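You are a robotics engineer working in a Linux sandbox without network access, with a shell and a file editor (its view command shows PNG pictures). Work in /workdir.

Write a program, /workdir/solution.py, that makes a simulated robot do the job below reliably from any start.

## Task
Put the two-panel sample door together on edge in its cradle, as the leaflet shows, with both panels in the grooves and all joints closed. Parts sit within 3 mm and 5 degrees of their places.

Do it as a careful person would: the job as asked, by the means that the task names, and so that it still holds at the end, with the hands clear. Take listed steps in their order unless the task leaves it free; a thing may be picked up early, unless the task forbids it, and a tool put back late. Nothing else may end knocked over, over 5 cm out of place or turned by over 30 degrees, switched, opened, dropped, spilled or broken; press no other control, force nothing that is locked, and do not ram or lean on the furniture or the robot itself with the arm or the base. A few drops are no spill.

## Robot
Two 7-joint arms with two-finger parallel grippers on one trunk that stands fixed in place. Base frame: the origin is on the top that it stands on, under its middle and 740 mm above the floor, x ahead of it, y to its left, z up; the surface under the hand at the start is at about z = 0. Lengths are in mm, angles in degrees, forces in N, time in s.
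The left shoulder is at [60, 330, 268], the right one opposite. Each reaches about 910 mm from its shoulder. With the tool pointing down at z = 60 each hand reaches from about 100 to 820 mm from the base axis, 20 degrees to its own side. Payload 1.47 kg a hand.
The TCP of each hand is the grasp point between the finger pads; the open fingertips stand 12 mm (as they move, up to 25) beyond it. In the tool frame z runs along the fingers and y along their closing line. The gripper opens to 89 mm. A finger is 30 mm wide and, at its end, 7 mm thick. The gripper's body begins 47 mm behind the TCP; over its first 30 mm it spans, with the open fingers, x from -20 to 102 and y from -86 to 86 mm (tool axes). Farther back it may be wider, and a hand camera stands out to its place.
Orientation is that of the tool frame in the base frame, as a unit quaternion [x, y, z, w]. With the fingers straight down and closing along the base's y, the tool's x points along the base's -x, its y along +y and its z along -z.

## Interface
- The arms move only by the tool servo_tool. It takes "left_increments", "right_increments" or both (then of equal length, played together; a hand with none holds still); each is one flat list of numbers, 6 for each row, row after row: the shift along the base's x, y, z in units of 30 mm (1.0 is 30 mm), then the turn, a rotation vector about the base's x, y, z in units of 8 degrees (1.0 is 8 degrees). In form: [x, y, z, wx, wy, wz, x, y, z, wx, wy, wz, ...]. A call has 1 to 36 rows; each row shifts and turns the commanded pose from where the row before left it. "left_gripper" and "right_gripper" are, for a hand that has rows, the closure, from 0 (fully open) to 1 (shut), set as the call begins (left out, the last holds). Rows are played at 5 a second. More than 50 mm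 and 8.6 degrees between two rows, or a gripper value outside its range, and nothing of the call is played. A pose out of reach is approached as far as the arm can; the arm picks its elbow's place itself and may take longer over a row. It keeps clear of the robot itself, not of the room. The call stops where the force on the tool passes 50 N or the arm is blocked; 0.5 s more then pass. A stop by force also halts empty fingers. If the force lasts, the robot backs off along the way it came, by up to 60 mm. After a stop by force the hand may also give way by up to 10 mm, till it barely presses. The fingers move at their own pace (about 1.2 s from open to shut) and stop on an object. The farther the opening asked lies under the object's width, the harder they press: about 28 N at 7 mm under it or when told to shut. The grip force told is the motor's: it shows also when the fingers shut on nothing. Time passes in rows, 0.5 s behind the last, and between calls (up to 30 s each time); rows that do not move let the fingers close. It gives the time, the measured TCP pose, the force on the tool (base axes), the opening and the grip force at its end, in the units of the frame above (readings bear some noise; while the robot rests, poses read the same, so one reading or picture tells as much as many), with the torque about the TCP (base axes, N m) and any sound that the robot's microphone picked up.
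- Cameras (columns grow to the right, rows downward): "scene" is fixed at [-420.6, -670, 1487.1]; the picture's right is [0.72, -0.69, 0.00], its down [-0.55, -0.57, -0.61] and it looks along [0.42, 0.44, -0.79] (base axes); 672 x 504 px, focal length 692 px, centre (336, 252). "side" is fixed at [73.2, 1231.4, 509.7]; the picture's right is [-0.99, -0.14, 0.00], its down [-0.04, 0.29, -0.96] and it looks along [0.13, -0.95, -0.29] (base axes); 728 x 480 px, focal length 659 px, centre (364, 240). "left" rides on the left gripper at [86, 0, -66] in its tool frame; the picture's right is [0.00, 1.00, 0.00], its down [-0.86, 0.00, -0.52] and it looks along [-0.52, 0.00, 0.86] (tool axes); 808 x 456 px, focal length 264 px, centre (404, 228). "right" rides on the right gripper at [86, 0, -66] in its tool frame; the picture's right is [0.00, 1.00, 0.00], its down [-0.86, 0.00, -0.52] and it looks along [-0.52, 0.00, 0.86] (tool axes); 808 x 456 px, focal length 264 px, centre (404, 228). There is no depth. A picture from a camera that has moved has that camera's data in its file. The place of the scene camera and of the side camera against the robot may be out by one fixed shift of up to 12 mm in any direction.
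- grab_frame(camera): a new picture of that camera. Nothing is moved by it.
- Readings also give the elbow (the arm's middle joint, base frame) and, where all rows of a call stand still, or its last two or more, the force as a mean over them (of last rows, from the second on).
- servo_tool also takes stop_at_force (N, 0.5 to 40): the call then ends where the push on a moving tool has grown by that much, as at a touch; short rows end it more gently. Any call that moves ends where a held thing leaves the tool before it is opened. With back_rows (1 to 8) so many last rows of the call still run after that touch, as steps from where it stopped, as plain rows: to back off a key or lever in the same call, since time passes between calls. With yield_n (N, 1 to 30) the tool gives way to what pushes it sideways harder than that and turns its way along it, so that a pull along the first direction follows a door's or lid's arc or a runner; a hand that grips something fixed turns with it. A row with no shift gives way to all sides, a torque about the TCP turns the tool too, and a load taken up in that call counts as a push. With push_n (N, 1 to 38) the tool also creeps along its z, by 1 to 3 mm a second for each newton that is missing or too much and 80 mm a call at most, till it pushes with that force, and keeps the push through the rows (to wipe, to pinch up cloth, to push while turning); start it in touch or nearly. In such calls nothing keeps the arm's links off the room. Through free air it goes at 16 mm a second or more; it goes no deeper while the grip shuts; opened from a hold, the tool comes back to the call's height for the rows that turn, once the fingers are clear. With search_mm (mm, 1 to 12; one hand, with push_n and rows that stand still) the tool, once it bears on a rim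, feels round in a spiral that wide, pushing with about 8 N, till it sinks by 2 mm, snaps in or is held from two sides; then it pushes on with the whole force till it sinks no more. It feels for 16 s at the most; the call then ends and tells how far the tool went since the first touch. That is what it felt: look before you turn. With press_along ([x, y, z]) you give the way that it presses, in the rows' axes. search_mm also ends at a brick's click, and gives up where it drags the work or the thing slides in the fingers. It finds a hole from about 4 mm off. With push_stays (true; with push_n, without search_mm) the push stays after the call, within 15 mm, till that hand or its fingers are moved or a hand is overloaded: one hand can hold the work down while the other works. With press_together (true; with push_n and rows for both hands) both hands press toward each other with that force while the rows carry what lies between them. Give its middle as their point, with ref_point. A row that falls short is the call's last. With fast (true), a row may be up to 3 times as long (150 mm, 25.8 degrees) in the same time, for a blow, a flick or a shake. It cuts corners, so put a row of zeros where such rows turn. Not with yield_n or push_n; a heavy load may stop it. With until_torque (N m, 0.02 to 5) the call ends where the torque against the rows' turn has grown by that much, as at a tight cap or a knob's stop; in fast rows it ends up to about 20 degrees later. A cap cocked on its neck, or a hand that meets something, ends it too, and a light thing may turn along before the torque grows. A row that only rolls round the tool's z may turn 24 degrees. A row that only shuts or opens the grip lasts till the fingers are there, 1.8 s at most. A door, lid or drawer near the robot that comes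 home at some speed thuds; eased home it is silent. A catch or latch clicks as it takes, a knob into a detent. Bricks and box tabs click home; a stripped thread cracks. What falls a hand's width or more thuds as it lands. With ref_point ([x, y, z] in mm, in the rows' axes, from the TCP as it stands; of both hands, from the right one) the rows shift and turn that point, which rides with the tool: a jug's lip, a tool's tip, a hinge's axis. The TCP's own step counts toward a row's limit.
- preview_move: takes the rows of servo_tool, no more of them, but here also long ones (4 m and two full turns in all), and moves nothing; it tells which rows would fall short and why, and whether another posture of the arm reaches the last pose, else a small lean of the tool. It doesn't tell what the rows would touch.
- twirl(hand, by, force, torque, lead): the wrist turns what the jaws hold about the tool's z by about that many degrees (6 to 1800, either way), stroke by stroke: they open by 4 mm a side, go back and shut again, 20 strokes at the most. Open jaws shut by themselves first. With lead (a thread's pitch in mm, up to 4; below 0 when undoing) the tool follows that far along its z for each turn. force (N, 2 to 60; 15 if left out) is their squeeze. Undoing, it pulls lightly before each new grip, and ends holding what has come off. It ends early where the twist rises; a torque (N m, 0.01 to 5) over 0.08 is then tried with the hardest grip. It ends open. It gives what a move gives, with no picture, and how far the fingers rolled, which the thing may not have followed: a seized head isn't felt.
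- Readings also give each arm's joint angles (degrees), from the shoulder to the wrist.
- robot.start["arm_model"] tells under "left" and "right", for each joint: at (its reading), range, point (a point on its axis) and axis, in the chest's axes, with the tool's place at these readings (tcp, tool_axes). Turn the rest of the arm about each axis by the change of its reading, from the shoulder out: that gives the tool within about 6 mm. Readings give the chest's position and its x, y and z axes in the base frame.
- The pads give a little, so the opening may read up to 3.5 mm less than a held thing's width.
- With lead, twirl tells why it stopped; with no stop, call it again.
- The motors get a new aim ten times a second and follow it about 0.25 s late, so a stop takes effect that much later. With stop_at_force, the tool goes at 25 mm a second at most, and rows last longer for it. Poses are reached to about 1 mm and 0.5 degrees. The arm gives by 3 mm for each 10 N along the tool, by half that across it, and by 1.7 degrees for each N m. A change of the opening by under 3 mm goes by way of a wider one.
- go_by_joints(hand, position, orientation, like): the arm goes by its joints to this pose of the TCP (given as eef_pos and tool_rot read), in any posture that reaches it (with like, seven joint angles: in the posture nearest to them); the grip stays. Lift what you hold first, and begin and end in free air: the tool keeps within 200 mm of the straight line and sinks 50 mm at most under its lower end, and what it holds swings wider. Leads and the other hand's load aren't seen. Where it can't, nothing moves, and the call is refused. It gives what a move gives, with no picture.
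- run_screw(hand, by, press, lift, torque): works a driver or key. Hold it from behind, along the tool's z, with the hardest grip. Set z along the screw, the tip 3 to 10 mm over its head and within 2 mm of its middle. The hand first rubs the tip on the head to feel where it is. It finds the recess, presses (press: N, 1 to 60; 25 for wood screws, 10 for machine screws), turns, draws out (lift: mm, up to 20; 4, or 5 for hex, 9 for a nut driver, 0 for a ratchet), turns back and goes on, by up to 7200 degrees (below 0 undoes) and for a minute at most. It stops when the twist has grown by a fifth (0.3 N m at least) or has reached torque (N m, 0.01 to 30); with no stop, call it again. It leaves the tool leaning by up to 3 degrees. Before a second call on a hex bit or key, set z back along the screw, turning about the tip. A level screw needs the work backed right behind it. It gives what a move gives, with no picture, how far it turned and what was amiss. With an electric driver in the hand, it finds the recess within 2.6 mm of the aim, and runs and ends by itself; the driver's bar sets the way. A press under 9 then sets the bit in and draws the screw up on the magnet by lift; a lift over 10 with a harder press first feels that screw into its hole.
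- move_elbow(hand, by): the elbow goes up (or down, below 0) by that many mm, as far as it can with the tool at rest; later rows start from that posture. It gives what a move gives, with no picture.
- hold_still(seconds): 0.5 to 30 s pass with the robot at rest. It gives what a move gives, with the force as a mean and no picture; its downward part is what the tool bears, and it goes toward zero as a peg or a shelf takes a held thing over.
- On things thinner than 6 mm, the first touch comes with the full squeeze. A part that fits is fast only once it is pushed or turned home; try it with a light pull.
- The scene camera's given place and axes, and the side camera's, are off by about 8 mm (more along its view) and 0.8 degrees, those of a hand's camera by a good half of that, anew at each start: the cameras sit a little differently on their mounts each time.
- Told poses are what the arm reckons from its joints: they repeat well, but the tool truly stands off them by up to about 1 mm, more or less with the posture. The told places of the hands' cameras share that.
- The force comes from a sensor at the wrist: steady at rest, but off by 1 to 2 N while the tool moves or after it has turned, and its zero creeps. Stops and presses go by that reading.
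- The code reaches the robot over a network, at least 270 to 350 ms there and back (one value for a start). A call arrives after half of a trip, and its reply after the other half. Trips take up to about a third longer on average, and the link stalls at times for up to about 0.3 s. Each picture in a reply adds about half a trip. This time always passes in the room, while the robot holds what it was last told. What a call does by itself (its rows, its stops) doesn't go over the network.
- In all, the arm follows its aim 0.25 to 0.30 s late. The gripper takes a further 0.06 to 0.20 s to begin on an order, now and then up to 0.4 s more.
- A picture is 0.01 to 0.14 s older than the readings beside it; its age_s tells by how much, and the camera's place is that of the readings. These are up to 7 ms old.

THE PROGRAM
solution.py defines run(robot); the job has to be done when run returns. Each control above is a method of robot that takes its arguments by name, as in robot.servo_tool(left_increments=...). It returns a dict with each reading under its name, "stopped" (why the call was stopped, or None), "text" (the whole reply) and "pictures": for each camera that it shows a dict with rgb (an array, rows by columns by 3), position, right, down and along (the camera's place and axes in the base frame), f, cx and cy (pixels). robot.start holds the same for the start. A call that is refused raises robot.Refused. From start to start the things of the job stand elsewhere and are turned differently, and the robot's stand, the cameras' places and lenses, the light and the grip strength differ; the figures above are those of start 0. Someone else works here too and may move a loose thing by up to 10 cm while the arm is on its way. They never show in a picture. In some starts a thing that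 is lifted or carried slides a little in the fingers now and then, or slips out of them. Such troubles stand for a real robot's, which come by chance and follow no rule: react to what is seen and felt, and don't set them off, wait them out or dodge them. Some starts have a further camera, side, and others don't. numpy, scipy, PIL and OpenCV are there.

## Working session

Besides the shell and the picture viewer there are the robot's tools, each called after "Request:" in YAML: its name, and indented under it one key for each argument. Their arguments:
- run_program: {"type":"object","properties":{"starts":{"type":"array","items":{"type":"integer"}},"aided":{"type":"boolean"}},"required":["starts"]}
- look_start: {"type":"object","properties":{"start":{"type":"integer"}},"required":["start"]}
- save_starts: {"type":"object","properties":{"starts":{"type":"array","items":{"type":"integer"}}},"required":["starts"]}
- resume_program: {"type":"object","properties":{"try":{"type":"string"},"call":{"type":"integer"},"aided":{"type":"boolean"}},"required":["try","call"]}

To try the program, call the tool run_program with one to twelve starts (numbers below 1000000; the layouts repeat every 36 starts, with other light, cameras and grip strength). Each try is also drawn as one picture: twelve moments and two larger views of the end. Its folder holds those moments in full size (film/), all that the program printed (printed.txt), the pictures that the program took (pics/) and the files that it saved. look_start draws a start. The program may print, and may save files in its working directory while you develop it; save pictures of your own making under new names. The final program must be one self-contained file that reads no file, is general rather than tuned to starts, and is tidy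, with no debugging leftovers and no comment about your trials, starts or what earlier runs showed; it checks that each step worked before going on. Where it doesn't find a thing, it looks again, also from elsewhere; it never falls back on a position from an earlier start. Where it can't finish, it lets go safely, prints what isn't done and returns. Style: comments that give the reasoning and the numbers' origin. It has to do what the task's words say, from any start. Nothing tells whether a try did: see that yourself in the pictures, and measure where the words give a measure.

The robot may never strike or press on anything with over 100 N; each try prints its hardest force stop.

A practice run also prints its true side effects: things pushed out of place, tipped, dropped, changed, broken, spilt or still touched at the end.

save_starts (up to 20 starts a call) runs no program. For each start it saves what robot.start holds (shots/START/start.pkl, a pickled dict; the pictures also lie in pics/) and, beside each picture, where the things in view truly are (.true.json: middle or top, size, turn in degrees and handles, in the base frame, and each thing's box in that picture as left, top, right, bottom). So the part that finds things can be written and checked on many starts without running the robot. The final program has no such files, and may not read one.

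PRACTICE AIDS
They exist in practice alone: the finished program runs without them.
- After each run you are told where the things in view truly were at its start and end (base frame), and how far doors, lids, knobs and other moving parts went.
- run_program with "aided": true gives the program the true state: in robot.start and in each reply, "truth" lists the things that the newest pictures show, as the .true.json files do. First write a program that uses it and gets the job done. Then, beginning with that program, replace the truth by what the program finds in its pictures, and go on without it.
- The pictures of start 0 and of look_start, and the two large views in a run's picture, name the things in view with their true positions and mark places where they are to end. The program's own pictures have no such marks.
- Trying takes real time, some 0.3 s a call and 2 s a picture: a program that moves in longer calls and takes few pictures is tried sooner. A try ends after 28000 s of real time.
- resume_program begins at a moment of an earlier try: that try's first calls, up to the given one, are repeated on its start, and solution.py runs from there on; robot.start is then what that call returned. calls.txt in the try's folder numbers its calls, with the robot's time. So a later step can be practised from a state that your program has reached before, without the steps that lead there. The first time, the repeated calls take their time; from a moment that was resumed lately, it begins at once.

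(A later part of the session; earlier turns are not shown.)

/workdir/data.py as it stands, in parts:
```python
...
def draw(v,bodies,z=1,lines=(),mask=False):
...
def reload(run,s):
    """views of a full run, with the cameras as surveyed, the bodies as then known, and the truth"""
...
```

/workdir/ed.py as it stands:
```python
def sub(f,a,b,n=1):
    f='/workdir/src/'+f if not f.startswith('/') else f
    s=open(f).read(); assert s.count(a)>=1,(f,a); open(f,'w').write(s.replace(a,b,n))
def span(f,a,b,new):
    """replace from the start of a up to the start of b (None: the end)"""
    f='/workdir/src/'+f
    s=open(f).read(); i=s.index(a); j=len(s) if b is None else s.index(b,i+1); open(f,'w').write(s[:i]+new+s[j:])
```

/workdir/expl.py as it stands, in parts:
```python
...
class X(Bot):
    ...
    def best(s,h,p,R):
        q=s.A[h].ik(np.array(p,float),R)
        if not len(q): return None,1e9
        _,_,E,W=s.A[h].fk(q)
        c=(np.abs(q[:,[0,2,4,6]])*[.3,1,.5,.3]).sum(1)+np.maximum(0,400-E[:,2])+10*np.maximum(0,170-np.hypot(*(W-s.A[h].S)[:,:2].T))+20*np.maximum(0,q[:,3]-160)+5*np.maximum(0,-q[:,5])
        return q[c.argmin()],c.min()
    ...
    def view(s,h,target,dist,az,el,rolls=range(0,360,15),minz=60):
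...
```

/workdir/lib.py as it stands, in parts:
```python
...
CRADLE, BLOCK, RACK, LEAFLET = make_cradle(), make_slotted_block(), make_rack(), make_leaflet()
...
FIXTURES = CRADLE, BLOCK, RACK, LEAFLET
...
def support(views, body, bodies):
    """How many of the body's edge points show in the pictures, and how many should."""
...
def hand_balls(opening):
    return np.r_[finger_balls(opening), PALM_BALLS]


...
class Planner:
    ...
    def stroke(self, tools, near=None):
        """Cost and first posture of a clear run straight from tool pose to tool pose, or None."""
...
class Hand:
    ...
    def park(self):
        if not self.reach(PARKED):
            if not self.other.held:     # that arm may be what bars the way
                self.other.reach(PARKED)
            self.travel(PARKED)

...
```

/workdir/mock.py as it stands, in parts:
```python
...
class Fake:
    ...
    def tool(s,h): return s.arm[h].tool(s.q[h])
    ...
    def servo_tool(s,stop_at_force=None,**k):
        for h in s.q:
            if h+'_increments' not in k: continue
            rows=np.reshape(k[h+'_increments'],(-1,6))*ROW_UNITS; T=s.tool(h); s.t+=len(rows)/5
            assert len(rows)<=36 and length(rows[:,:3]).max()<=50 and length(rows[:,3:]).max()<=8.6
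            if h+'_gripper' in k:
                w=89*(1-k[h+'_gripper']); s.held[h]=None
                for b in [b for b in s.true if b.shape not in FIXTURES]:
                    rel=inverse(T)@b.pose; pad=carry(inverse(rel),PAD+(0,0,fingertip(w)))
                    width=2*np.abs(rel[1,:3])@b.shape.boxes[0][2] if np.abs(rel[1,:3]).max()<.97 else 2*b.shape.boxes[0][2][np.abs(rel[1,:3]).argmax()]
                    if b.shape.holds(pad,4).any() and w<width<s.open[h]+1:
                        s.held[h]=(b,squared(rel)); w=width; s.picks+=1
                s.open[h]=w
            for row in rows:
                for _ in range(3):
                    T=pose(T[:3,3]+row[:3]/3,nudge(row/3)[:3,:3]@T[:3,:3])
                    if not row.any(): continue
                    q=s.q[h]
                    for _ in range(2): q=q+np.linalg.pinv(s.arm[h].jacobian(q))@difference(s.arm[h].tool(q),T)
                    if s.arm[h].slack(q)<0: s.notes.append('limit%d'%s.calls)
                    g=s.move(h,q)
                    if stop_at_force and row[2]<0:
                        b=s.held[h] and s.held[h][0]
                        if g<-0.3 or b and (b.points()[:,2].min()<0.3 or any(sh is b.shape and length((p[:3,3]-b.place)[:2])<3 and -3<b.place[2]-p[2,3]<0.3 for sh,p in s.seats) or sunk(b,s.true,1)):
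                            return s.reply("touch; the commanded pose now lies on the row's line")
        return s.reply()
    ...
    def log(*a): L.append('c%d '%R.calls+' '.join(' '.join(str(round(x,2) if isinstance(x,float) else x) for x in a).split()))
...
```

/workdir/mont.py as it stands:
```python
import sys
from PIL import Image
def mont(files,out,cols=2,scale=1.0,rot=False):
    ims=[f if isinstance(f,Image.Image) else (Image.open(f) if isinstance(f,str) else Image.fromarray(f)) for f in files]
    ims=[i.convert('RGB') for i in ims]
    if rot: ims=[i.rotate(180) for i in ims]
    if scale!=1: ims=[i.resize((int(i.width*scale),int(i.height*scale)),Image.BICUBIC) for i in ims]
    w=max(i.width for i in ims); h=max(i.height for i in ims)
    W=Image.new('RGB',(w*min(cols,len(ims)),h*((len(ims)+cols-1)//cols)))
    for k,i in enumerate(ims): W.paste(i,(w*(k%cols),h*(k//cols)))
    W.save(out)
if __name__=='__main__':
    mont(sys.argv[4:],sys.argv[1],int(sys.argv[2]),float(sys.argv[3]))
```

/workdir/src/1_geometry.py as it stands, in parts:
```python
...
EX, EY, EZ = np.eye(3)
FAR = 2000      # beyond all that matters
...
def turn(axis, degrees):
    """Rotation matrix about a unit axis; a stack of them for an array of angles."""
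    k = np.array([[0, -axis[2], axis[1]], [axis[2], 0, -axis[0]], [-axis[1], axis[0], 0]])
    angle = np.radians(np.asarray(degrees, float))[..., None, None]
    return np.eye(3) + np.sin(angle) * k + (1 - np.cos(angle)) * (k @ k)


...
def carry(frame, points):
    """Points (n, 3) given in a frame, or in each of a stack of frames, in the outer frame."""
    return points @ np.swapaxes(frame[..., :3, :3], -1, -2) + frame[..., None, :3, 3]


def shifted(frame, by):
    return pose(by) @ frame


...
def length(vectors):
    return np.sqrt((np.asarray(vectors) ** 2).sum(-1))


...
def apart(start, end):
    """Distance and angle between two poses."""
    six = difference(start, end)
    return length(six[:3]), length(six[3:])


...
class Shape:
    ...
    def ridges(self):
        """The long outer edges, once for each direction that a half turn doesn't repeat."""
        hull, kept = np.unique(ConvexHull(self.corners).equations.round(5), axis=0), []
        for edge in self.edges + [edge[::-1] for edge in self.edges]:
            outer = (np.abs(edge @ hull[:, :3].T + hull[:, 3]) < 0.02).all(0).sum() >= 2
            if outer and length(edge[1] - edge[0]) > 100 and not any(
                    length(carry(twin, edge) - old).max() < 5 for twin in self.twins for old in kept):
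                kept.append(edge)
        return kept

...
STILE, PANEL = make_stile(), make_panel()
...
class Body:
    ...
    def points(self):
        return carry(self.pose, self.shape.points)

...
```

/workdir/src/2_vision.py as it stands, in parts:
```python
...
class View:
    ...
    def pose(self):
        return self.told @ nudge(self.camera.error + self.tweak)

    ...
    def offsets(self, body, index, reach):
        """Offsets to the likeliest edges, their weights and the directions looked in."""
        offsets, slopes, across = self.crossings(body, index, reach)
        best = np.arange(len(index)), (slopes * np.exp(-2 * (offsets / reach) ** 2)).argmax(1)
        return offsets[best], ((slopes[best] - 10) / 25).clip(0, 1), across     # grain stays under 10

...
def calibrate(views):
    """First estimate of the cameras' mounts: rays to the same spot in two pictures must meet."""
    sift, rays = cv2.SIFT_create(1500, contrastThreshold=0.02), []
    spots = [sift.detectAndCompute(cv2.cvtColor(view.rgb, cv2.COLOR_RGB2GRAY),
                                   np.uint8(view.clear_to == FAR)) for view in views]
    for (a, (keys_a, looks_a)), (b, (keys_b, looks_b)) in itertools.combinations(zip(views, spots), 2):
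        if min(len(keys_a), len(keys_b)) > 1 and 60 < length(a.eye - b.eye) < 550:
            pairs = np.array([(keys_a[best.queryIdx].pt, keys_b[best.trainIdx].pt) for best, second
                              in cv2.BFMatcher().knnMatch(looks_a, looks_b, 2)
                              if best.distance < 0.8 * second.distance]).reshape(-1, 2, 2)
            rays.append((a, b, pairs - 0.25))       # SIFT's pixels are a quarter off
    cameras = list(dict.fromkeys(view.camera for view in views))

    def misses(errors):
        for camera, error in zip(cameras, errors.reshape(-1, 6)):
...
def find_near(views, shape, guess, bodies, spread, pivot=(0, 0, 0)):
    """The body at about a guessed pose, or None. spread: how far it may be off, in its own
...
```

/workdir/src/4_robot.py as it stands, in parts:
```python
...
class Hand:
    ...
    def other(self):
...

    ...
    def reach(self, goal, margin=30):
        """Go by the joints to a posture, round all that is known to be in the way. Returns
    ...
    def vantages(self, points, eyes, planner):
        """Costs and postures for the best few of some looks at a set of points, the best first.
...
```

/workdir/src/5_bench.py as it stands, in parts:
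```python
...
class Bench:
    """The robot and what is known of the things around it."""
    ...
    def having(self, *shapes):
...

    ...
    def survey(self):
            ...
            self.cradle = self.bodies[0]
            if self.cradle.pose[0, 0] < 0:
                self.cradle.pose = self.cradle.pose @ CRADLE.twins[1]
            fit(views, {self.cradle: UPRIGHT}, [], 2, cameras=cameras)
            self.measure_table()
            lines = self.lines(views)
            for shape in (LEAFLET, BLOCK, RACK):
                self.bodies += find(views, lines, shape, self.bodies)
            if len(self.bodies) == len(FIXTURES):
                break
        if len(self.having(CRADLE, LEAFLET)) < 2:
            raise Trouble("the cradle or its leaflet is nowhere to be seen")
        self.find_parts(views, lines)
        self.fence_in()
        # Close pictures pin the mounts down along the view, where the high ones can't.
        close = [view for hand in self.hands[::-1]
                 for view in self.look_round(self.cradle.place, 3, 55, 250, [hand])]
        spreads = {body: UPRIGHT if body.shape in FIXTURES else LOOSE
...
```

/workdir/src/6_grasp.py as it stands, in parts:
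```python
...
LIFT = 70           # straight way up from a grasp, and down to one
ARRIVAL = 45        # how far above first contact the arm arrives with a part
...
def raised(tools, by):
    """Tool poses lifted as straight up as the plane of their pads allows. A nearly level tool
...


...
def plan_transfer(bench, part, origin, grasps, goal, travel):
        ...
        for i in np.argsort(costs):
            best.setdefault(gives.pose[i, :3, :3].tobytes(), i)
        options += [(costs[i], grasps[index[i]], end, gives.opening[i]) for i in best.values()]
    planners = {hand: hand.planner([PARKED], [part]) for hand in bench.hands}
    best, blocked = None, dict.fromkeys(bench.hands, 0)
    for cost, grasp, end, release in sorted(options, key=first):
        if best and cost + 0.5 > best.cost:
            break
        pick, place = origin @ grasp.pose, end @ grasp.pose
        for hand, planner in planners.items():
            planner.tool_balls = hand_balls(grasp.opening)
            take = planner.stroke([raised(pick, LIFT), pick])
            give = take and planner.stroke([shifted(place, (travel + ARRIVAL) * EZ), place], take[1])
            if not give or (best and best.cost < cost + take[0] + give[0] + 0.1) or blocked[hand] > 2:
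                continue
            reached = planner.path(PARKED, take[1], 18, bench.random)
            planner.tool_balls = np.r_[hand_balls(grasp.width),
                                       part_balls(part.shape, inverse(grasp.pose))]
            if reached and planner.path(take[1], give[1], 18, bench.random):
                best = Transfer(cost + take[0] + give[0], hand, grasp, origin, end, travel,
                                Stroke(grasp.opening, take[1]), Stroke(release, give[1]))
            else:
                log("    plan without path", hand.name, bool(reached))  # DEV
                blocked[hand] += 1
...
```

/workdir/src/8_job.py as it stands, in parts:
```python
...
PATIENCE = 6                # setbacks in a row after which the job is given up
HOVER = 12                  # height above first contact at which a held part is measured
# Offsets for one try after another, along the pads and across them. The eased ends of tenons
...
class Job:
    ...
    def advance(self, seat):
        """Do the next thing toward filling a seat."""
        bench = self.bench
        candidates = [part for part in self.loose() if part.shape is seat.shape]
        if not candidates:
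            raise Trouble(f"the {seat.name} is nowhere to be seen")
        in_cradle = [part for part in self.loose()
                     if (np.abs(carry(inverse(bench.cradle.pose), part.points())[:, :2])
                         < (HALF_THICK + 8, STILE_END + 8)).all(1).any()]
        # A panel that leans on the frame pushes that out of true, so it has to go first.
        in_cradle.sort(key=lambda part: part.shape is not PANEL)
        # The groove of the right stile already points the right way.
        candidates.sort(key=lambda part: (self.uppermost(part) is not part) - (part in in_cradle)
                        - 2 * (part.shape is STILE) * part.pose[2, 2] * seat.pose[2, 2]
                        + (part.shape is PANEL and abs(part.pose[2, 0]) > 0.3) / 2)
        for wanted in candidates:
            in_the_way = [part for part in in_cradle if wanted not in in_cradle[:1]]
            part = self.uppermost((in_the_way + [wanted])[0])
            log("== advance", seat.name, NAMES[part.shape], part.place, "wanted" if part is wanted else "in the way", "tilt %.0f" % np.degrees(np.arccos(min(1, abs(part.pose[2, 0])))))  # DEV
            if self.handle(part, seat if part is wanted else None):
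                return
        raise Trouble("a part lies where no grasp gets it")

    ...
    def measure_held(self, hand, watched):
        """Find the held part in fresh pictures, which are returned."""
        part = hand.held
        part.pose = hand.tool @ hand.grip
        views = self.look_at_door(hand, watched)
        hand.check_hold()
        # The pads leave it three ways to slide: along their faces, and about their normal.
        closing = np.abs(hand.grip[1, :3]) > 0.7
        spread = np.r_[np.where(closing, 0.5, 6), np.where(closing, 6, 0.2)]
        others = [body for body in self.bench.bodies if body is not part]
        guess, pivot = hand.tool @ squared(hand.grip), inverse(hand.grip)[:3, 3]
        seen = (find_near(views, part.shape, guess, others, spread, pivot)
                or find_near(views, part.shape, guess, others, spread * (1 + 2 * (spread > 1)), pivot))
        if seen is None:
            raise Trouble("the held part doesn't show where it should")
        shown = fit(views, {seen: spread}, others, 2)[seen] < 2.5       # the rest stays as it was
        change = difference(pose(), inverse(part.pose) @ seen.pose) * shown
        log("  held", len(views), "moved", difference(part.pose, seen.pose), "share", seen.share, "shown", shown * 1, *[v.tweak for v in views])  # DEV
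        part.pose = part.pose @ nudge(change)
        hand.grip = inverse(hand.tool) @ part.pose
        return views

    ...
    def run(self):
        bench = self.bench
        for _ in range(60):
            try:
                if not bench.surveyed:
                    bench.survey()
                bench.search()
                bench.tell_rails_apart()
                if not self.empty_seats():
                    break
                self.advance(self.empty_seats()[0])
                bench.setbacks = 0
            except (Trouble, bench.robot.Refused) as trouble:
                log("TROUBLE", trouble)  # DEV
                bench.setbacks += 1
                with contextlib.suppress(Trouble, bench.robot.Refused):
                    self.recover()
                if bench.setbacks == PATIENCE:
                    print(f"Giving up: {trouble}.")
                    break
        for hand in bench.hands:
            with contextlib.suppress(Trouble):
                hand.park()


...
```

```bash
cd /workdir && cat src/7_fallen.py; sed -n '1,/^class Shape/p' src/1_geometry.py; cat build.py
```

```text
# ----------------------------------------------------------------------------------------------
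# A fallen panel is wider than the grip opens, and too thin for a finger to get under it. So the
# fingertips drag it to the side of a fixture, and one finger then tips it up against that. One
# that leans on something is pushed along till it stands out far enough for a grasp.
# A footprint is the level frame on the table under a panel, with x along its long edges.
# ----------------------------------------------------------------------------------------------

FLAT = pose(HALF_PANEL[0] * EZ, turn(EY, 90))       # a lying panel, in its footprint
FOOT = np.array([-HALF_PANEL[2], 0, 2])             # the middle of the edge that it tips about
TIPPED = pose(FOOT + 2 * EX, turn(EY, 30)) @ pose(HALF_PANEL[2] * EZ)
DRAG_OPENING = 70   # the fingertips then stand 16 inside the long edges
RUB = 8             # half a stroke of the rubbing that goes with a drag
PUSHES = np.outer(range(15, 330, 15), both(1)).ravel()      # enough to get past the leaflet
STANDOFF = 28       # from the fixture, which leaves the panel room to be turned square to it

Shift = namedtuple("Shift", "hand stroke tools end")    # end: the panel's pose afterwards


def tipping_pose(tilt, reach, lean, yaw, spin):
    """The open hand with a corner of one fingertip at `reach` from the foot, `tilt` above the
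    table. It leans away from the foot, and by `spin` along the panel's edge."""
    axes = turn(EY, lean) @ -np.c_[EY, EX, EZ] @ turn(EZ, yaw) @ turn(EY, spin)
    corner = np.array([15, -FULL_OPENING / 2, fingertip(FULL_OPENING)])
    return pose(FOOT + reach * bearing(0, tilt), axes) @ pose(-corner)


# The finger comes down behind the free edge, presses on it and lifts it by friction. By a tilt of
# 25 degrees the edge has ridden onto the pad, which can then slide on under the panel.
TIPPING = np.array([tipping_pose(*stage) for stage in [
    (-0.4, 154, 5, 8, 0), (-0.4, 144, 5, 8, 0), (14, 144, 5, 8, 25), (25, 144, 10, -3, 25),
    (32, 141, 30, 0, 25), (41, 134, 30, 0, 0)]])
# The same by the other corner, and by the other finger.
TIPPINGS = np.array([np.diag([1, side, 1, 1]) @ TIPPING @ np.diag([side * finger, finger, 1, 1])
                     for side in both(-1) for finger in both(-1)])


def upper_normal(panel):
    return panel.pose[:3, 0] * np.copysign(1, panel.pose[2, 0])


def footprint(panel):
    along = Rotation.align_vectors(EZ, upper_normal(panel))[0].apply(panel.pose[:3, 2])
    return pose(panel.place * (1, 1, 0), np.c_[along, np.cross(EZ, along), EZ])


def is_flat(panel):
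    return panel.points()[:, 2].max() < 2 * HALF_PANEL[0] + 4


def level_line(panel):
    """The level direction in a panel's face: an edge's, if one slopes by under 1.5 degrees."""
    edges = [edge for edge in panel.pose[:3, 1:3].T if abs(edge[2]) < 0.026 or is_flat(panel)]
    return unit((edges + [np.cross(EZ, panel.pose[:3, 0])])[0] * (1, 1, 0))


def facing_like(footprints, other):
    """The footprints, or their half turns, whichever are turned less against another."""
    opposed = footprints[..., :3, 0] @ other[:3, 0] < 0
    return footprints @ pose(axes=turn(EZ, 180 * opposed))


def drag_cost(footprints, other):
    """A degree of turning takes as long as 3 mm of the way."""
    angle = np.degrees(np.arccos(np.abs(footprints[..., :3, 0] @ other[:3, 0]).clip(0, 1)))
    return length(footprints[..., :3, 3] - other[:3, 3]) + 3 * angle


def docks_near(bench, place):
    """Footprints with the foot against a fixture's side, of which 35 to each hand back it."""
    docks = []
    for fixture in bench.having(CRADLE, BLOCK, RACK):       # not the leaflet, which stands loose
        for side in pose(axes=turn(EZ, range(0, 360, 90))):
            out, along, _ = np.abs(fixture.shape.high @ side[:3, :3])
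            abreast = carry(inverse(fixture.pose @ side), place[None])[0, 1]
            docks += [fixture.pose @ side @ pose((out - FOOT[0], y, 0)) for y in
                      np.unique((abreast + np.arange(-900, 901, 30)).clip(*both(along - 35)))]
    return np.array(docks)


def plan_tipping(bench, panel, dock, goals):
    """A transfer that begins with tipping the panel up at a dock, or None.

    goals: pairs of a pose and the travel into it, the preferred first.
    """
    room, tipped = bench.room([panel]), dock @ TIPPED
    for goal, tools in itertools.product(goals, dock @ TIPPINGS):
        way = np.r_[raised(tools[:1], LIFT), tools]
        if room.gap(moved(way, hand_balls(FULL_OPENING)), table=-FAR).min() < 4:
            continue
        grasp = inverse(tipped) @ tools[-1], 2 * HALF_PANEL[0], 0, True, 0, FULL_OPENING, 10
        plan = plan_transfer(bench, panel, tipped, np.rec.array([grasp], GRASP), *goal)
        joints = plan and plan.hand.approach(way, FULL_OPENING, panel)
        if joints is not None:
            return plan._replace(pick=Stroke(FULL_OPENING, joints), tipping=tools)
    return None


def plan_shift(bench, panel, ways, opening, end, margin):
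    """The first of some runs of tool poses that a hand can come down to and go along, or None."""
    room = bench.room([panel])
    for tools in ways:
        way = np.r_[raised(tools[:1], LIFT), tools[::6]]
        if room.gap(moved(np.r_[way, tools], hand_balls(opening)), table=-5).min() > margin:
            for hand in sorted(bench.hands, key=lambda h: length(h.arm.shoulder - panel.place)):
                joints = hand.approach(way, opening, panel)
                if joints is not None:
                    return Shift(hand, Stroke(opening, joints), tools, end)
    return None


def touching(point, normal, closing, opening):
    """Tool poses, the most upright first, whose fingertips touch a plane about a point of it.
    Aslant, they do so with their edges, which lie 15 from their middles."""
    leans = turn(closing, sorted(range(-40, 41, 10), key=abs))[:, None]
    axes = leans @ turn(EZ, (0, 180)) @ np.c_[np.cross(EZ, closing), closing, -EZ]
    tips = point + 15 * np.abs(normal @ axes)[..., :1] * normal
    return pose(tips, axes).reshape(-1, 4, 4) @ pose(-fingertip(opening) * EZ)


def gaps_along(room, poses):
    """The gaps that a panel leaves in some poses, to all but the table."""
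    return room.gap(moved(poses, np.pad(PANEL.probes[::5], ((0, 0), (0, 1)))), table=-FAR)


def plan_push(bench, panel, by):
    """The way to push a leaning panel along its level line, with the shut fingers low down
    behind its edge, or None. Unlike a drag, this puts no load on what it leans on."""
    ahead, normal, room = unit(by), upper_normal(panel), bench.room()
    uphill = unit(EZ - normal[2] * normal)
    # The fingers' backs, 12 from their middle, start 12 behind the edge.
    behind = panel.place - (np.ptp(panel.points() @ ahead) / 2 + 24) * ahead
    ways = [straight_way(tool, shifted(tool, by + 12 * ahead), 25)
            for depth in (15, 6, 2) for up in (-30, -45, 0)
            for tool in touching(behind + up * uphill - depth * normal, normal, ahead, 0)
            if room.gap(moved(straight_way(tool, raised(tool, LIFT), 5), hand_balls(0))).min() > 0]
    return plan_shift(bench, panel, ways, 0, shifted(panel.pose, by), 0)


def plan_drag(bench, panel, end):
    """The way to drag a panel straight to a footprint with both fingertips on it, or None.

    Their friction can shift the panel, but twist it only while it is sliding anyway. So they rub
    it to and fro as they go, and even then it follows but 0.6 of their turn.
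    """
    start, level = footprint(panel), level_line(panel)
    end, normal = facing_like(end, start), upper_normal(panel)
    if normal[2] < 0.85:        # on a steeper slope they would push away what it leans on
        return None
    rows = np.arange(6 * max(4, int(drag_cost(start, end) / 20)) + 1)
    rubbing = pose(np.outer(RUB * np.sin(rows * np.pi / 3), level @ start[:3, :3]),
                   turn(EZ, (1 / 0.6 - 1) * difference(start, end)[5] * rows / rows[-1]))
    moves = straight_way(start, end, len(rows)) @ rubbing @ inverse(start)
    spot = panel.place + HALF_PANEL[0] * normal
    ways = [moves @ tool for closing in [level, np.cross(EZ, level)][:1 + is_flat(panel)]
            for tool in touching(spot, normal, closing, DRAG_OPENING)]
    ways.sort(key=lambda tools: tools[0, :3, 2] @ normal)
    return plan_shift(bench, panel, ways, DRAG_OPENING, end @ FLAT, 3)


def plan_route(bench, panel, ends, is_usable):
    """The first shift on a route to the nearest usable one of some footprints, or None."""
    here, flat, room, random = footprint(panel), is_flat(panel), bench.room([panel]), bench.random
    stops = here @ pose(random.normal(0, 140, (900, 3)) * (1, 1, 0),
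                        turn(EZ, random.normal(0, 40, 900) * random.integers(0, 2, 900)))
    lanes = here @ pose(np.kron(PUSHES[4::3, None], [EX, EY]))      # the ways out of a narrow place
    stops = np.r_[lanes, pose(ends[:, :3, 3], here[:3, :3]), stops]
    stops = stops[bench.free_room(panel, stops @ FLAT) > 4][:120]
    # Pushed along what it leans on, a panel goes on leaning.
    leaning = pose(np.outer([] if flat else PUSHES[4::3], level_line(panel))) @ here
    nodes = np.r_[[here, here], ends, stops, leaning]
    as_it_lies = [0, *range(len(nodes) - len(leaning), len(nodes))]
    costs = np.array([drag_cost(nodes, node) for node in nodes]) + 40
    if not flat:    # there's no telling how it will come down, so look again soon
        costs[as_it_lies] *= 3
        costs = np.maximum(costs, costs.T)
    # Node 1 stands for having arrived: it is one step from each end, and from nowhere else.
    costs[1] = costs[:, 1] = np.inf
    costs[1, 2:2 + len(ends)] = 1

    @cache
    def first_step(j):
        push = j in as_it_lies and plan_push(bench, panel, (nodes[j] - here)[:3, 3])
        return push or plan_drag(bench, panel, nodes[j])

    def is_clear(i, j):
        if j == 1:
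            return np.isfinite(costs[j, i]) and is_usable(i - 2)
        lying = inverse(here) @ panel.pose if i in as_it_lies else FLAT
        gaps = gaps_along(room, straight_way(nodes[i], facing_like(nodes[j], nodes[i]), 15) @ lying)
        needed = min(gaps[0], 7 * flat) - 3 if i in as_it_lies else 4
        return gaps.min() > needed and (i > 0 or first_step(j))

    route = clear_route(costs, is_clear, 1500)
    return route and first_step(route[1])


def plan_overhang(bench, panel, goals):
    """The shortest push after which a grasp takes a leaning panel to one of some goals, or None."""
    room, (low, high) = bench.room([panel]), bench.extent
    for by in np.outer(PUSHES, level_line(panel)):
        end = shifted(panel.pose, by)
        gaps = gaps_along(room, straight_way(panel.pose, end, 15))
        if gaps.min() > min(gaps[0], 0) - 3 - length(by) / 20 and low[1] < end[1, 3] < high[1]:
            grasps = with_room(room, end, grasps_of(PANEL))[0]
            if any(plan_transfer(bench, panel, end, grasps, *goal) for goal in goals):
                if push := plan_push(bench, panel, by):
                    return push
    return None


def plan_retrieval(bench, panel, goals):
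    """The next step in getting a fallen panel to a goal: a Shift, a Transfer or None."""
    if not is_flat(panel) and (push := plan_overhang(bench, panel, goals)):
        return push
    here, docks = footprint(panel), docks_near(bench, panel.place)
    docks = docks[bench.free_room(panel, docks @ pose(STANDOFF * EX) @ FLAT) > RUB]
    tipping = cache(lambda i: plan_tipping(bench, panel, docks[i], goals))
    for i in np.argsort(drag_cost(docks, here))[:2 * is_flat(panel)]:
        off = np.abs(difference(pose(), inverse(docks[i]) @ facing_like(here, docks[i])))[[0, 1, 5]]
        if (off < (2.5, 7, 1.5)).all() and tipping(i):
            return tipping(i)
        if (off < (STANDOFF + 8, 15, 7)).all() and tipping(i):
            # Rubbed along the fixture, with the fingers going on by a little, it comes flush.
            if drag := plan_drag(bench, panel, docks[i] @ pose(-6 * EX)):
                return drag
    return plan_route(bench, panel, docks @ pose(STANDOFF * EX), tipping)


def shift_panel(panel, plan):
    """From above the start of a push or a drag, carry it out and see where the panel has got to."""
    hand, bench = plan.hand, plan.hand.bench
    if plan.stroke.opening == DRAG_OPENING:
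        if not hand.slide(shifted(plan.tools[0], -12 * EZ), 4, stop_at_force=3):
            raise Trouble("the fingers don't meet the fallen panel")
        hand.press(plan.tools[[0] * 5], 4, -EZ)
        caught = hand.press(plan.tools, 4, -EZ, stop_at_force=15)
    else:
        caught = any(hand.slide(tool, 4, stop_at_force=5) for tool in plan.tools[[0, -1]])
        hand.slide(shifted(hand.aim, 10 * unit((plan.tools[0] - plan.tools[-1])[:3, 3])), 4)
    hand.slide(raised(hand.aim, LIFT), 12)
    bench.bodies.remove(panel)
    seen = find_near([hand.snap()], PANEL, plan.end, bench.bodies, (0.1, 8, 8, 15, 0.1, 0.1))
    log("  dragged", plan.stroke.opening, difference(panel.pose, plan.end)[:3], "off", seen and difference(plan.end, seen.pose))  # DEV
    if seen and is_flat(seen):
        bench.bodies.append(seen)
    else:
        bench.unsure += [plan.end[:3, 3], panel.place]
    if caught:
        raise Trouble("the fallen panel is caught on something")


def tip_up(hand, tools):
    """From behind a docked panel's edge, tip it up till it stands between the open fingers."""
    inward = unit(tools[1, :3, 3] - tools[0, :3, 3])
    hand.slide(shifted(tools[1], 10 * inward), 2, stop_at_force=5)
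    hand.press([tools[1]] * 8, 7, inward)
    for start, end, slope in zip(tools[1:], tools[2:], (0.12, 0.35)):     # toward the foot
        hand.press(straight_way(start, end, 15), 7, unit(inward - slope * EZ))
        if apart(hand.tool, end)[0] > 25:       # with nothing to press on, the tool creeps on
            raise Trouble("the finger has slid off the fallen panel's edge")
    if any(hand.slide(tool, 3, stop_at_force=15) for tool in tools[4:]):
        raise Trouble("the finger didn't get under the fallen panel")
"""Put the two-panel sample door together in its cradle."""
import contextlib
import itertools
from collections import namedtuple
from functools import cache, cached_property
from operator import itemgetter

import cv2
import numpy as np
from scipy.optimize import least_squares
from scipy.sparse.csgraph import dijkstra
from scipy.spatial import ConvexHull
from scipy.spatial.transform import Rotation


# ----------------------------------------------------------------------------------------------
# Geometry. Lengths are in mm and angles in degrees; a pose is a 4 x 4 matrix.
# ----------------------------------------------------------------------------------------------

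EX, EY, EZ = np.eye(3)
FAR = 2000      # beyond all that matters
first = itemgetter(0)


def turn(axis, degrees):
    """Rotation matrix about a unit axis; a stack of them for an array of angles."""
    k = np.array([[0, -axis[2], axis[1]], [axis[2], 0, -axis[0]], [-axis[1], axis[0], 0]])
    angle = np.radians(np.asarray(degrees, float))[..., None, None]
    return np.eye(3) + np.sin(angle) * k + (1 - np.cos(angle)) * (k @ k)


def pose(place=(0, 0, 0), axes=np.eye(3)):
    place, axes = np.asarray(place, float), np.asarray(axes, float)
    result = np.zeros(np.broadcast_shapes(place.shape[:-1], axes.shape[:-2]) + (4, 4))
    result[..., :3, :3], result[..., :3, 3], result[..., 3, 3] = axes, place, 1
    return result


def inverse(frame):
    return np.linalg.inv(frame)


def carry(frame, points):
    """Points (n, 3) given in a frame, or in each of a stack of frames, in the outer frame."""
    return points @ np.swapaxes(frame[..., :3, :3], -1, -2) + frame[..., None, :3, 3]


def shifted(frame, by):
    return pose(by) @ frame


def nudge(six):
    """The pose for a shift and a rotation vector."""
    six = np.asarray(six, float)
    return pose(six[..., :3], Rotation.from_rotvec(six[..., 3:], degrees=True).as_matrix())


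def difference(start, end):
    """Shift and rotation vector, in the outer frame's axes, that lead from one pose to another."""
    spin = Rotation.from_matrix(end[:3, :3] @ start[:3, :3].T).as_rotvec(degrees=True)
    return np.r_[end[:3, 3] - start[:3, 3], spin]


def between(start, end, share):
    """The pose at that share of the straight way from one pose to another."""
    step = nudge(share * difference(start, end))
    return pose(start[:3, 3] + step[..., :3, 3], step[..., :3, :3] @ start[:3, :3])


def straight_way(start, end, count):
    return between(start, end, np.linspace(0, 1, count)[:, None])


def length(vectors):
    return np.sqrt((np.asarray(vectors) ** 2).sum(-1))


def unit(vectors):
    return vectors / (length(vectors)[..., None] + 1e-12)


def apart(start, end):
    """Distance and angle between two poses."""
    six = difference(start, end)
    return length(six[:3]), length(six[3:])


def wrap(degrees):
    return (degrees + 180) % 360 - 180


def both(half):
    return -half, half


def grid(xs, ys, zs):
    """All combinations of the coordinates: for three pairs, the corners of a box."""
    return np.array(list(itertools.product(xs, ys, zs)), float)


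def bearing(azimuth, elevation):
    return turn(EZ, azimuth) @ turn(EY, -elevation) @ EX


class Shape:
import sys,glob,re
final='final' in sys.argv
extra=[a for a in sys.argv[1:] if a.endswith('.py')]
parts=[open(f).read().rstrip('\n') for f in sorted(glob.glob('/workdir/src/*.py')) if not (final and f.endswith('dev.py'))]
text='\n\n\n'.join(parts)+'\n'
if final: text=''.join(l for l in text.splitlines(True) if not l.rstrip().endswith('# DEV'))
else: open('/workdir/lib.py','w').write(text)
for e in extra: text+='\n\n'+open(e).read()
if 'lib' not in sys.argv: open('/workdir/solution.py','w').write(text)
compile(text,'solution.py','exec')
```

```bash
cd /workdir && cat > e.py <<'E'
from ed import *
sub('5_bench.py','''            if len(self.bodies) == len(FIXTURES):
''','''            if len(self.bodies) == len(FIXTURES) and self.having(LEAFLET)[0].share > 0.5:
''')
E
python3 e.py; sed -n 85,100p mock.py; grep -n '.\{101,\}' src/[1-8]*.py | grep -v "# DEV$"
```

```text
            if n and views: b.pose=n[0].copy()
        return {b:np.zeros(6) for b in spreads}
    def groove_signs(views,b,bodies):
        t=near(b.shape,b.pose,5)[1]
        if b.shape is STILE: return np.array([-1.,1])
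        return np.array([1.,1]) if t.shape is TWIN_RAIL else np.array([-1.,1])*np.sign(t.pose[:3,1]@b.pose[:3,1])
    lib.find,lib.find_near,lib.fit,lib.groove_signs=find,find_near,fit,groove_signs
    lib.support=lambda views,b,bodies:((100 if near(b.shape,b.pose,2) else 10)*len(views),100*len(views))
    def fence_in(b): b.extent,b.fences=R.extent,R.fences
    lib.Bench.fence_in=fence_in
def one(n):
    drop=[int(x) for a in sys.argv if a.startswith('drop=') for x in a[5:].split(',')]
    R=Fake(n,drop); stub(R); L=[]; t=time.time()
    def log(*a): L.append('c%d '%R.calls+' '.join(' '.join(str(round(x,2) if isinstance(x,float) else x) for x in a).split()))
    lib.log=log; lib.print=log
    try: lib.run(R); end=''
src/1_geometry.py:149:                    length(carry(twin, edge) - old).max() < 5 for twin in self.twins for old in kept):
src/1_geometry.py:288:            self.pose, self.grooves = self.pose @ pose(axes=turn(lengthwise, 180)), self.grooves[::-1]
src/2_vision.py:39:        return (np.abs(x) < 1.35 * z) & (y > -0.75 * z) & ((y < 0.1 * z) | (np.abs(x) > 0.6 * z + y))
src/2_vision.py:183:        return offsets[best], ((slopes[best] - 10) / 25).clip(0, 1), across     # grain stays under 10
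src/2_vision.py:189:        rate = np.c_[across, -(across * local[:, :2]).sum(1) / local[:, 2]] * self.focal / local[:, 2:]
src/2_vision.py:201:    for (a, (keys_a, looks_a)), (b, (keys_b, looks_b)) in itertools.combinations(zip(views, spots), 2):
src/4_robot.py:72:            if np.abs(goal - self.joints).max() < 25 and max(apart(self.aim, self.arm.tool(goal))) < 2:
src/5_bench.py:97:        eyes = [(off / 20 + 2 * (scale - 1), target + scale * distance * turn(side, off) @ direction)
src/5_bench.py:225:        if len(self.having(PANEL)) < 2:     # against the leaflet's grey, one shows only from close by
src/6_grasp.py:59:            tools, costs = shifted(tools, (low + high) / 2), costs + 2 * (i > 0) + 2 * (not on_faces)
src/6_grasp.py:136:            give = take and planner.stroke([shifted(place, (travel + ARRIVAL) * EZ), place], take[1])
src/6_grasp.py:137:            if not give or (best and best.cost < cost + take[0] + give[0] + 0.1) or blocked[hand] > 2:
src/8_job.py:154:        """A transfer to one of some poses, from which the part can go to its seat if one is given."""
src/8_job.py:251:                or find_near(views, part.shape, guess, others, spread * (1 + 2 * (spread > 1)), pivot))
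src/8_job.py:270:        eyes = [(3 - 3 * np.dot(directions, way).max() + distance / 150, points.mean(0) + distance * way)
src/8_job.py:275:        return any(hand.other.reach(joints, margin) for margin in (30, 18) for _, joints in vantages[:4])
```

```bash
cd /workdir && cat > e.py <<'E'
from ed import *
sub('1_geometry.py','''            if outer and length(edge[1] - edge[0]) > 100 and not any(
                    length(carry(twin, edge) - old).max() < 5 for twin in self.twins for old in kept):
''','''            repeats = any(length(carry(twin, edge) - old).max() < 5
                          for twin in self.twins for old in kept)
            if outer and length(edge[1] - edge[0]) > 100 and not repeats:
''')
sub('1_geometry.py','''            self.pose, self.grooves = self.pose @ pose(axes=turn(lengthwise, 180)), self.grooves[::-1]''',
'''            self.pose = self.pose @ pose(axes=turn(lengthwise, 180))
            self.grooves = self.grooves[::-1]''')
sub('2_vision.py','''        return (np.abs(x) < 1.35 * z) & (y > -0.75 * z) & ((y < 0.1 * z) | (np.abs(x) > 0.6 * z + y))
''','''        past_fingers = (y < 0.1 * z) | (np.abs(x) > 0.6 * z + y)
        return (np.abs(x) < 1.35 * z) & (y > -0.75 * z) & past_fingers
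''')
sub('2_vision.py','''        return offsets[best], ((slopes[best] - 10) / 25).clip(0, 1), across     # grain stays under 10
''','''        weights = ((slopes[best] - 10) / 25).clip(0, 1)     # grain stays under 10
        return offsets[best], weights, across
''')
sub('2_vision.py','''        rate = np.c_[across, -(across * local[:, :2]).sum(1) / local[:, 2]] * self.focal / local[:, 2:]
''','''        scale = self.focal / local[:, 2:]
        rate = scale * np.c_[across, -(across * local[:, :2]).sum(1) / local[:, 2]]
''')
sub('2_vision.py','''    spots = [sift.detectAndCompute(cv2.cvtColor(view.rgb, cv2.COLOR_RGB2GRAY),
                                   np.uint8(view.clear_to == FAR)) for view in views]
    for (a, (keys_a, looks_a)), (b, (keys_b, looks_b)) in itertools.combinations(zip(views, spots), 2):
''','''    spots = [(view, *sift.detectAndCompute(cv2.cvtColor(view.rgb, cv2.COLOR_RGB2GRAY),
                                           np.uint8(view.clear_to == FAR))) for view in views]
    for (a, keys_a, looks_a), (b, keys_b, looks_b) in itertools.combinations(spots, 2):
''')
sub('4_robot.py','''        for _ in range(3):
            if np.abs(goal - self.joints).max() < 25 and max(apart(self.aim, self.arm.tool(goal))) < 2:
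''','''        target = self.arm.tool(goal)
        for _ in range(3):
            if np.abs(goal - self.joints).max() < 25 and max(apart(self.aim, target)) < 2:
''')
sub('5_bench.py','''        eyes = [(off / 20 + 2 * (scale - 1), target + scale * distance * turn(side, off) @ direction)
                for scale in (1, 1.25, 1.6)''','''        eyes = [(off / 20 + 2 * (far - 1), target + far * distance * turn(side, off) @ direction)
                for far in (1, 1.25, 1.6)''')
sub('5_bench.py','''        if len(self.having(PANEL)) < 2:     # against the leaflet's grey, one shows only from close by
''','''        if len(self.having(PANEL)) < 2:
            # Against the leaflet's grey, a panel shows only from close by.
''')
sub('6_grasp.py','''            tools, costs = shifted(tools, (low + high) / 2), costs + 2 * (i > 0) + 2 * (not on_faces)
''','''            tools = shifted(tools, (low + high) / 2)
            costs = costs + 2 * (i > 0) + 2 * (not on_faces)
''')
sub('6_grasp.py','''        pick, place = origin @ grasp.pose, end @ grasp.pose
        for hand, planner in planners.items():
            planner.tool_balls = hand_balls(grasp.opening)
            take = planner.stroke([raised(pick, LIFT), pick])
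            give = take and planner.stroke([shifted(place, (travel + ARRIVAL) * EZ), place], take[1])
            if not give or (best and best.cost < cost + take[0] + give[0] + 0.1) or blocked[hand] > 2:
''','''        pick, place = origin @ grasp.pose, end @ grasp.pose
        arrival = shifted(place, (travel + ARRIVAL) * EZ)
        for hand, planner in planners.items():
            planner.tool_balls = hand_balls(grasp.opening)
            take = blocked[hand] < 3 and planner.stroke([raised(pick, LIFT), pick])
            give = take and planner.stroke([arrival, place], take[1])
            if not give or (best and best.cost < cost + take[0] + give[0] + 0.1):
''')
sub('8_job.py','"""A transfer to one of some poses, from which the part can go to its seat if one is given."""','"""A transfer to one of some poses, from which the part can go on to its seat, if any."""')
sub('8_job.py','''        seen = (find_near(views, part.shape, guess, others, spread, pivot)
                or find_near(views, part.shape, guess, others, spread * (1 + 2 * (spread > 1)), pivot))
''','''        wider = np.where(spread > 1, 3 * spread, spread)
        seen = (find_near(views, part.shape, guess, others, spread, pivot)
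                or find_near(views, part.shape, guess, others, wider, pivot))
''')
sub('8_job.py','''        eyes = [(3 - 3 * np.dot(directions, way).max() + distance / 150, points.mean(0) + distance * way)
                for way in ways for distance in (250, 320, 400, 500)
                if np.dot(directions, way).max() > 0.15]
''','''        eyes = [(3 - 3 * facing + distance / 150, points.mean(0) + distance * way)
                for way in ways if (facing := np.dot(directions, way).max()) > 0.15
                for distance in (250, 320, 400, 500)]
''')
sub('8_job.py','''        return any(hand.other.reach(joints, margin) for margin in (30, 18) for _, joints in vantages[:4])
''','''        return any(hand.other.reach(joints, margin)
                   for margin in (30, 18) for _, joints in vantages[:4])
''')
sub('/workdir/mock.py','    lib.Bench.fence_in=fence_in\n','    lib.Bench.fence_in=fence_in; lib.Bench.measure_table=lambda b:None\n')
E
python3 e.py; python3 build.py; grep -n -B9 -A12 "TROUBLE the fingers met" runs/036_start126/log.txt | sed 's/array//g' | cut -c1-230
```

```text
156-[c231 p55 t486 u92] leg right [ 395. -379. 358.] [-15. -26. 8. 121. -2. 86. -30.] off 1 open 43.20
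157-[c232 p55 t489 u92] leg right [ 137. -619. 437.] [-75. -30. 0. 110. 0. 100. 0.] off 3 open 43.20
158-[c233 p55 t490 u92] open_to 69.00 -> 69.20 grip 0.1 F [-1.6 0.7 -0.2]
159-[c234 p55 t492 u93] leg left [458. 273. 376.] [ -6. -27. -0. 126. 29. 70. 7.] off 0 open 69.20
160-[c235 p55 t495 u93] leg left [ 202. -109. 310.] [ 60. -24. 2. 142. 60. 40. 12.] off 2 open 69.20
161-[c236 p55 t498 u93] leg left [143. 88. 140.] [104. -40. -23. 164. 148. -26. 24.] off 0 open 69.20
162-[c237 p55 t499 u93] leg left [143. 88. 100.] [ 99. -32. -20. 168. 146. -15. 26.] off 1 open 69.20
163-[c240 p56 t504 u93] text {} t: 504.9 left_eef_pos: [143.7, 87.5, 42.4] left_tool_rot: [0.647, 0.718, -0.167, 0.196] left_wrist_force: [0.3, 0.3, 1.7] left_torque: [0.06, -0.05, 0.02] left_opening: 69.2 left_grip_force: 0.4 lef
164-[c240 p56 t504 u93] slide left [ 0.4 0. -70. -0. -0. 0. ] left [ -0. 0.2 -12.8 -0.2 0.4 0. ] F [0.3 0.3 1.7] open 69.20 stopped in row 14 (left hand): the force on the tool changed by as much as was asked; the commanded pose n
165:[c240 p56 t504 u93] TROUBLE the fingers met something on their way down
166-[c241 p56 t508 u93] slide left [-0.4 -0. 70. 0. 0. 0. ] left [ 0. 0.3 -0.1 -0. 0.1 0.1] F [-0.1 -0.2 0. ] open 69.20
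167-[c242 p56 t512 u94] leg left [ 167. -104. 339.] [ 92. -34. -25. 149. 71. 31. 16.] off 1 open 69.20
168-[c243 p56 t514 u94] leg left [247. 69. 312.] [ 81. -34. -28. 131. -1. 80. 4.] off 3 open 69.20
169-[c245 p57 t516 u94] doubt endrail [143.84 87.1 10.28] 1 37 363 [ 2.93 0.32 -1.04 -0. 0.01 -0. ]
170-[c246 p57 t520 u95] leg left [218. 149. 315.] [ 59. -45. -10. 138. -1. 90. 108.] off 3 open 69.20
171-[c248 p58 t522 u95] doubt endrail [143.84 87.1 10.28] 1 26 364 [ 2.91 0.32 -0.87 0.01 0. 0.02]
172-[c249 p58 t525 u97] leg left [ 81. 113. 323.] [ 65. -51. 23. 139. -1. 93. 144.] off 1 open 69.20
173-[c251 p59 t527 u97] doubt endrail [143.84 87.1 10.28] 1 0 278 [ 0. 0. 0. -0. 0. 0.]
174-[c252 p59 t534 u99] leg left [ 82. 72. 324.] [ 78. -52. 7. 144. 2. 80. -40.] off 1 open 69.20
175-[c254 p60 t535 u99] doubt endrail [143.84 87.1 10.28] 1 21 260 [ 0.95 0.1 0.36 -0.02 -0. 0.06]
176-[c255 p60 t539 u100] leg left [123. -5. 316.] [ 70. -24. 10. 125. -0. 83. -12.] off 1 open 69.20
177-[c257 p61 t540 u100] doubt endrail [143.84 87.1 10.28] 1 1 279 [ 0.01 0. 0. 0. 0. -0. ]
```

```bash
cd /workdir && cat > t26.py <<'E'
from data import *
cams,V=reload('036',126)
mont([draw(V[i],V[i].bodies,1,mask=True) for i in (55,56)],'v/a.png',1)
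v=V[55]; r=min(v.bodies,key=lambda b:length(b.place-(144,87,10))); print(support([v],r,v.bodies))
E
python3 t26.py
```

```text
(np.float64(193.76448785361112), 239)
```

View /workdir/v/a.png

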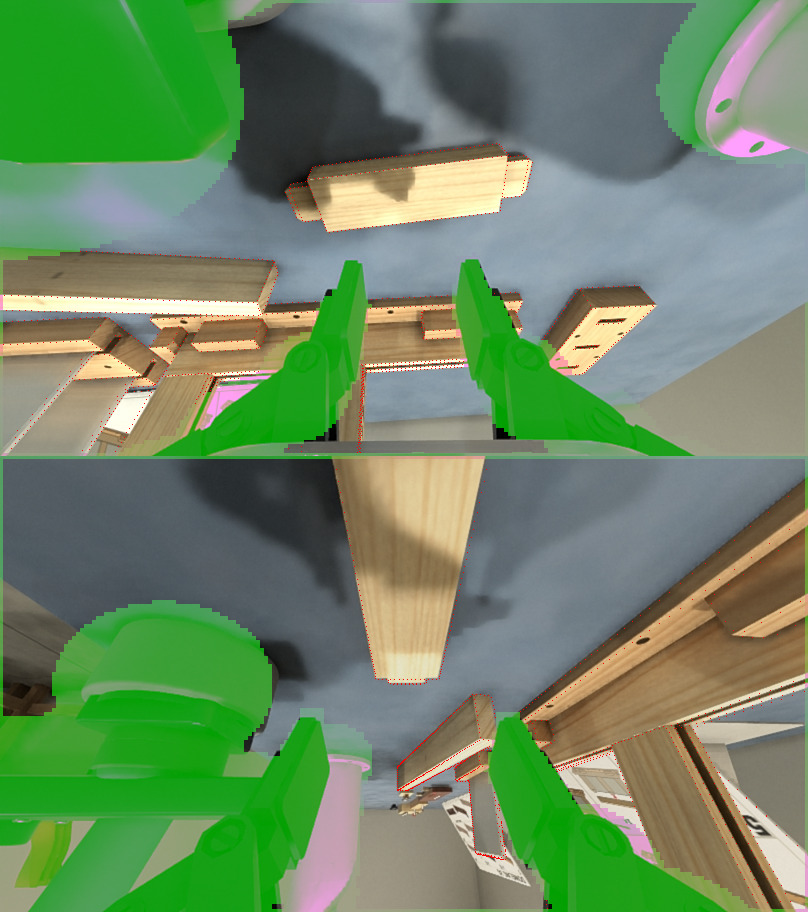

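```bash
cd /workdir && cat > e.py <<'E'
from ed import *
sub('8_job.py','''        bench = self.bench
        for _ in range(60):
''','''        bench = self.bench
        # Pictures that show next to nothing may also leave a fit with nothing to work on.
        failures = Trouble, bench.robot.Refused, ValueError, IndexError
        for _ in range(MOST_STEPS):
''')
sub('8_job.py','''            except (Trouble, bench.robot.Refused) as trouble:
                log("TROUBLE", trouble)  # DEV
                bench.setbacks += 1
                with contextlib.suppress(Trouble, bench.robot.Refused):
''','''            except failures as trouble:
                log("TROUBLE", trouble if isinstance(trouble, Trouble) else "EXCEPTION " + __import__("traceback").format_exc())  # DEV
                bench.setbacks += 1
                with contextlib.suppress(*failures):
''')
sub('8_job.py','''            with contextlib.suppress(Trouble):
                hand.park()''','''            with contextlib.suppress(*failures):
                hand.park()''')
sub('8_job.py','''HOVER = 12 ''','''MOST_STEPS = 60             # seven if all goes well; a fallen panel takes up to ten more
HOVER = 12 ''')
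E
python3 e.py; python3 build.py; cp -r src keep/src_038; timeout 400 python3 mock.py 3 25 | tail -5
```

```text
3: 7/7 t701 pics98 picks7 cpu69 nopath0 nowatch0 ['hit211']  
25: 7/7 t724 pics106 picks8 cpu97 nopath1 nowatch0 ['hit324']  
```

```bash
cd /workdir && grep -n -i -B6 -A3 "hit" mock.py | cut -c1-220 | head -50
```

```text
20-        return r
21-    def move(s,h,q):
22-        s.q[h]=q
23-        if s.held[h]: s.held[h][0].pose=s.tool(h)@s.held[h][1]
24-        hs=[x[0] for x in s.held.values() if x]
25-        g=Room([(b.pose@x[0],*x[1:]) for b in s.true if b not in hs for x in b.shape.boxes]).gap(np.r_[moved(s.tool(h),hand_balls(s.open[h])),s.arm[h].balls(q)[1]])
26:        if g<-1.5: s.notes.append('hit%d'%s.calls)
27-        return g
28-    def go_by_joints(s,hand,like,position,orientation):
29-        q0=s.q[hand]
```

```bash
cd /workdir && sed -n 28,62p mock.py | cut -c1-200; sed -n 100,110p mock.py | cut -c1-250
```

```text
    def go_by_joints(s,hand,like,position,orientation):
        q0=s.q[hand]
        for k,q in enumerate(np.linspace(q0,like,8)):
            s.move(hand,q)
            if k==3 and s.held[hand] and s.picks in s.drop:
                b=s.held[hand][0]; s.held[hand]=None; s.open[hand]=max(0,s.open[hand]-12)
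                room=Room([(o.pose@x[0],*x[1:]) for o in s.true if o is not b for x in o.shape.boxes])
                for k in range(999):
                    p=pose(np.r_[s.rng.normal(b.place[:2],30+k/3),b.shape.high[0]],turn(EZ,s.rng.uniform(0,360))@turn(EY,90))
                    if room.gap(moved(p,part_balls(b.shape)),table=-99)>0 and p[0,3]>170: break
                b.pose=p; return s.reply('the held thing left the tool')
        s.t+=2; return s.reply()
    def hold_still(s,seconds): return s.reply()
    def grab_frame(s,camera):
        T=s.tool(camera)@s.mount[camera]; s.pics+=1
        return dict(pictures={camera:dict(s.base['pictures'][camera],position=T[:3,3],right=T[:3,0],down=T[:3,1],along=T[:3,2])})
    def servo_tool(s,stop_at_force=None,**k):
        for h in s.q:
            if h+'_increments' not in k: continue
            rows=np.reshape(k[h+'_increments'],(-1,6))*ROW_UNITS; T=s.tool(h); s.t+=len(rows)/5
            assert len(rows)<=36 and length(rows[:,:3]).max()<=50 and length(rows[:,3:]).max()<=8.6
            if h+'_gripper' in k:
                w=89*(1-k[h+'_gripper']); s.held[h]=None
                for b in [b for b in s.true if b.shape not in FIXTURES]:
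                    rel=inverse(T)@b.pose; pad=carry(inverse(rel),PAD+(0,0,fingertip(w)))
                    width=2*np.abs(rel[1,:3])@b.shape.boxes[0][2] if np.abs(rel[1,:3]).max()<.97 else 2*b.shape.boxes[0][2][np.abs(rel[1,:3]).argmax()]
                    if b.shape.holds(pad,4).any() and w<width<s.open[h]+1:
                        s.held[h]=(b,squared(rel)); w=width; s.picks+=1
                s.open[h]=w
            for row in rows:
                for _ in range(3):
                    T=pose(T[:3,3]+row[:3]/3,nudge(row/3)[:3,:3]@T[:3,:3])
                    if not row.any(): continue
                    q=s.q[h]
                    for _ in range(2): q=q+np.linalg.pinv(s.arm[h].jacobian(q))@difference(s.arm[h].tool(q),T)
    try: lib.run(R); end=''
    except Exception: end=traceback.format_exc()[-700:]
    open(f'meas/mock{n}.txt','w').write('\n'.join(L))
    ok=sum(any(b.shape is sh and misfit(b,p)[0]<2 and misfit(b,p)[1]<3 for b in R.true) for sh,p in R.seats)
    tr=[l.split('TROUBLE ')[1][:40] for l in L if 'TROUBLE' in l]
    return f"{n}: {ok}/7 t{R.t:.0f} pics{R.pics} picks{R.picks} cpu{time.time()-t:.0f} nopath{sum('NO PATH' in l for l in L)} nowatch{sum('watcher []' in l for l in L)} {list(dict.fromkeys(R.notes))[:5] or ''} {tr or ''} {end}"
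if __name__=='__main__':
    with Pool(2,maxtasksperchild=1) as p:
        for r in p.imap(one,[int(a) for a in sys.argv[1:] if a.isdigit()] or range(36)): print(r,flush=True)
```

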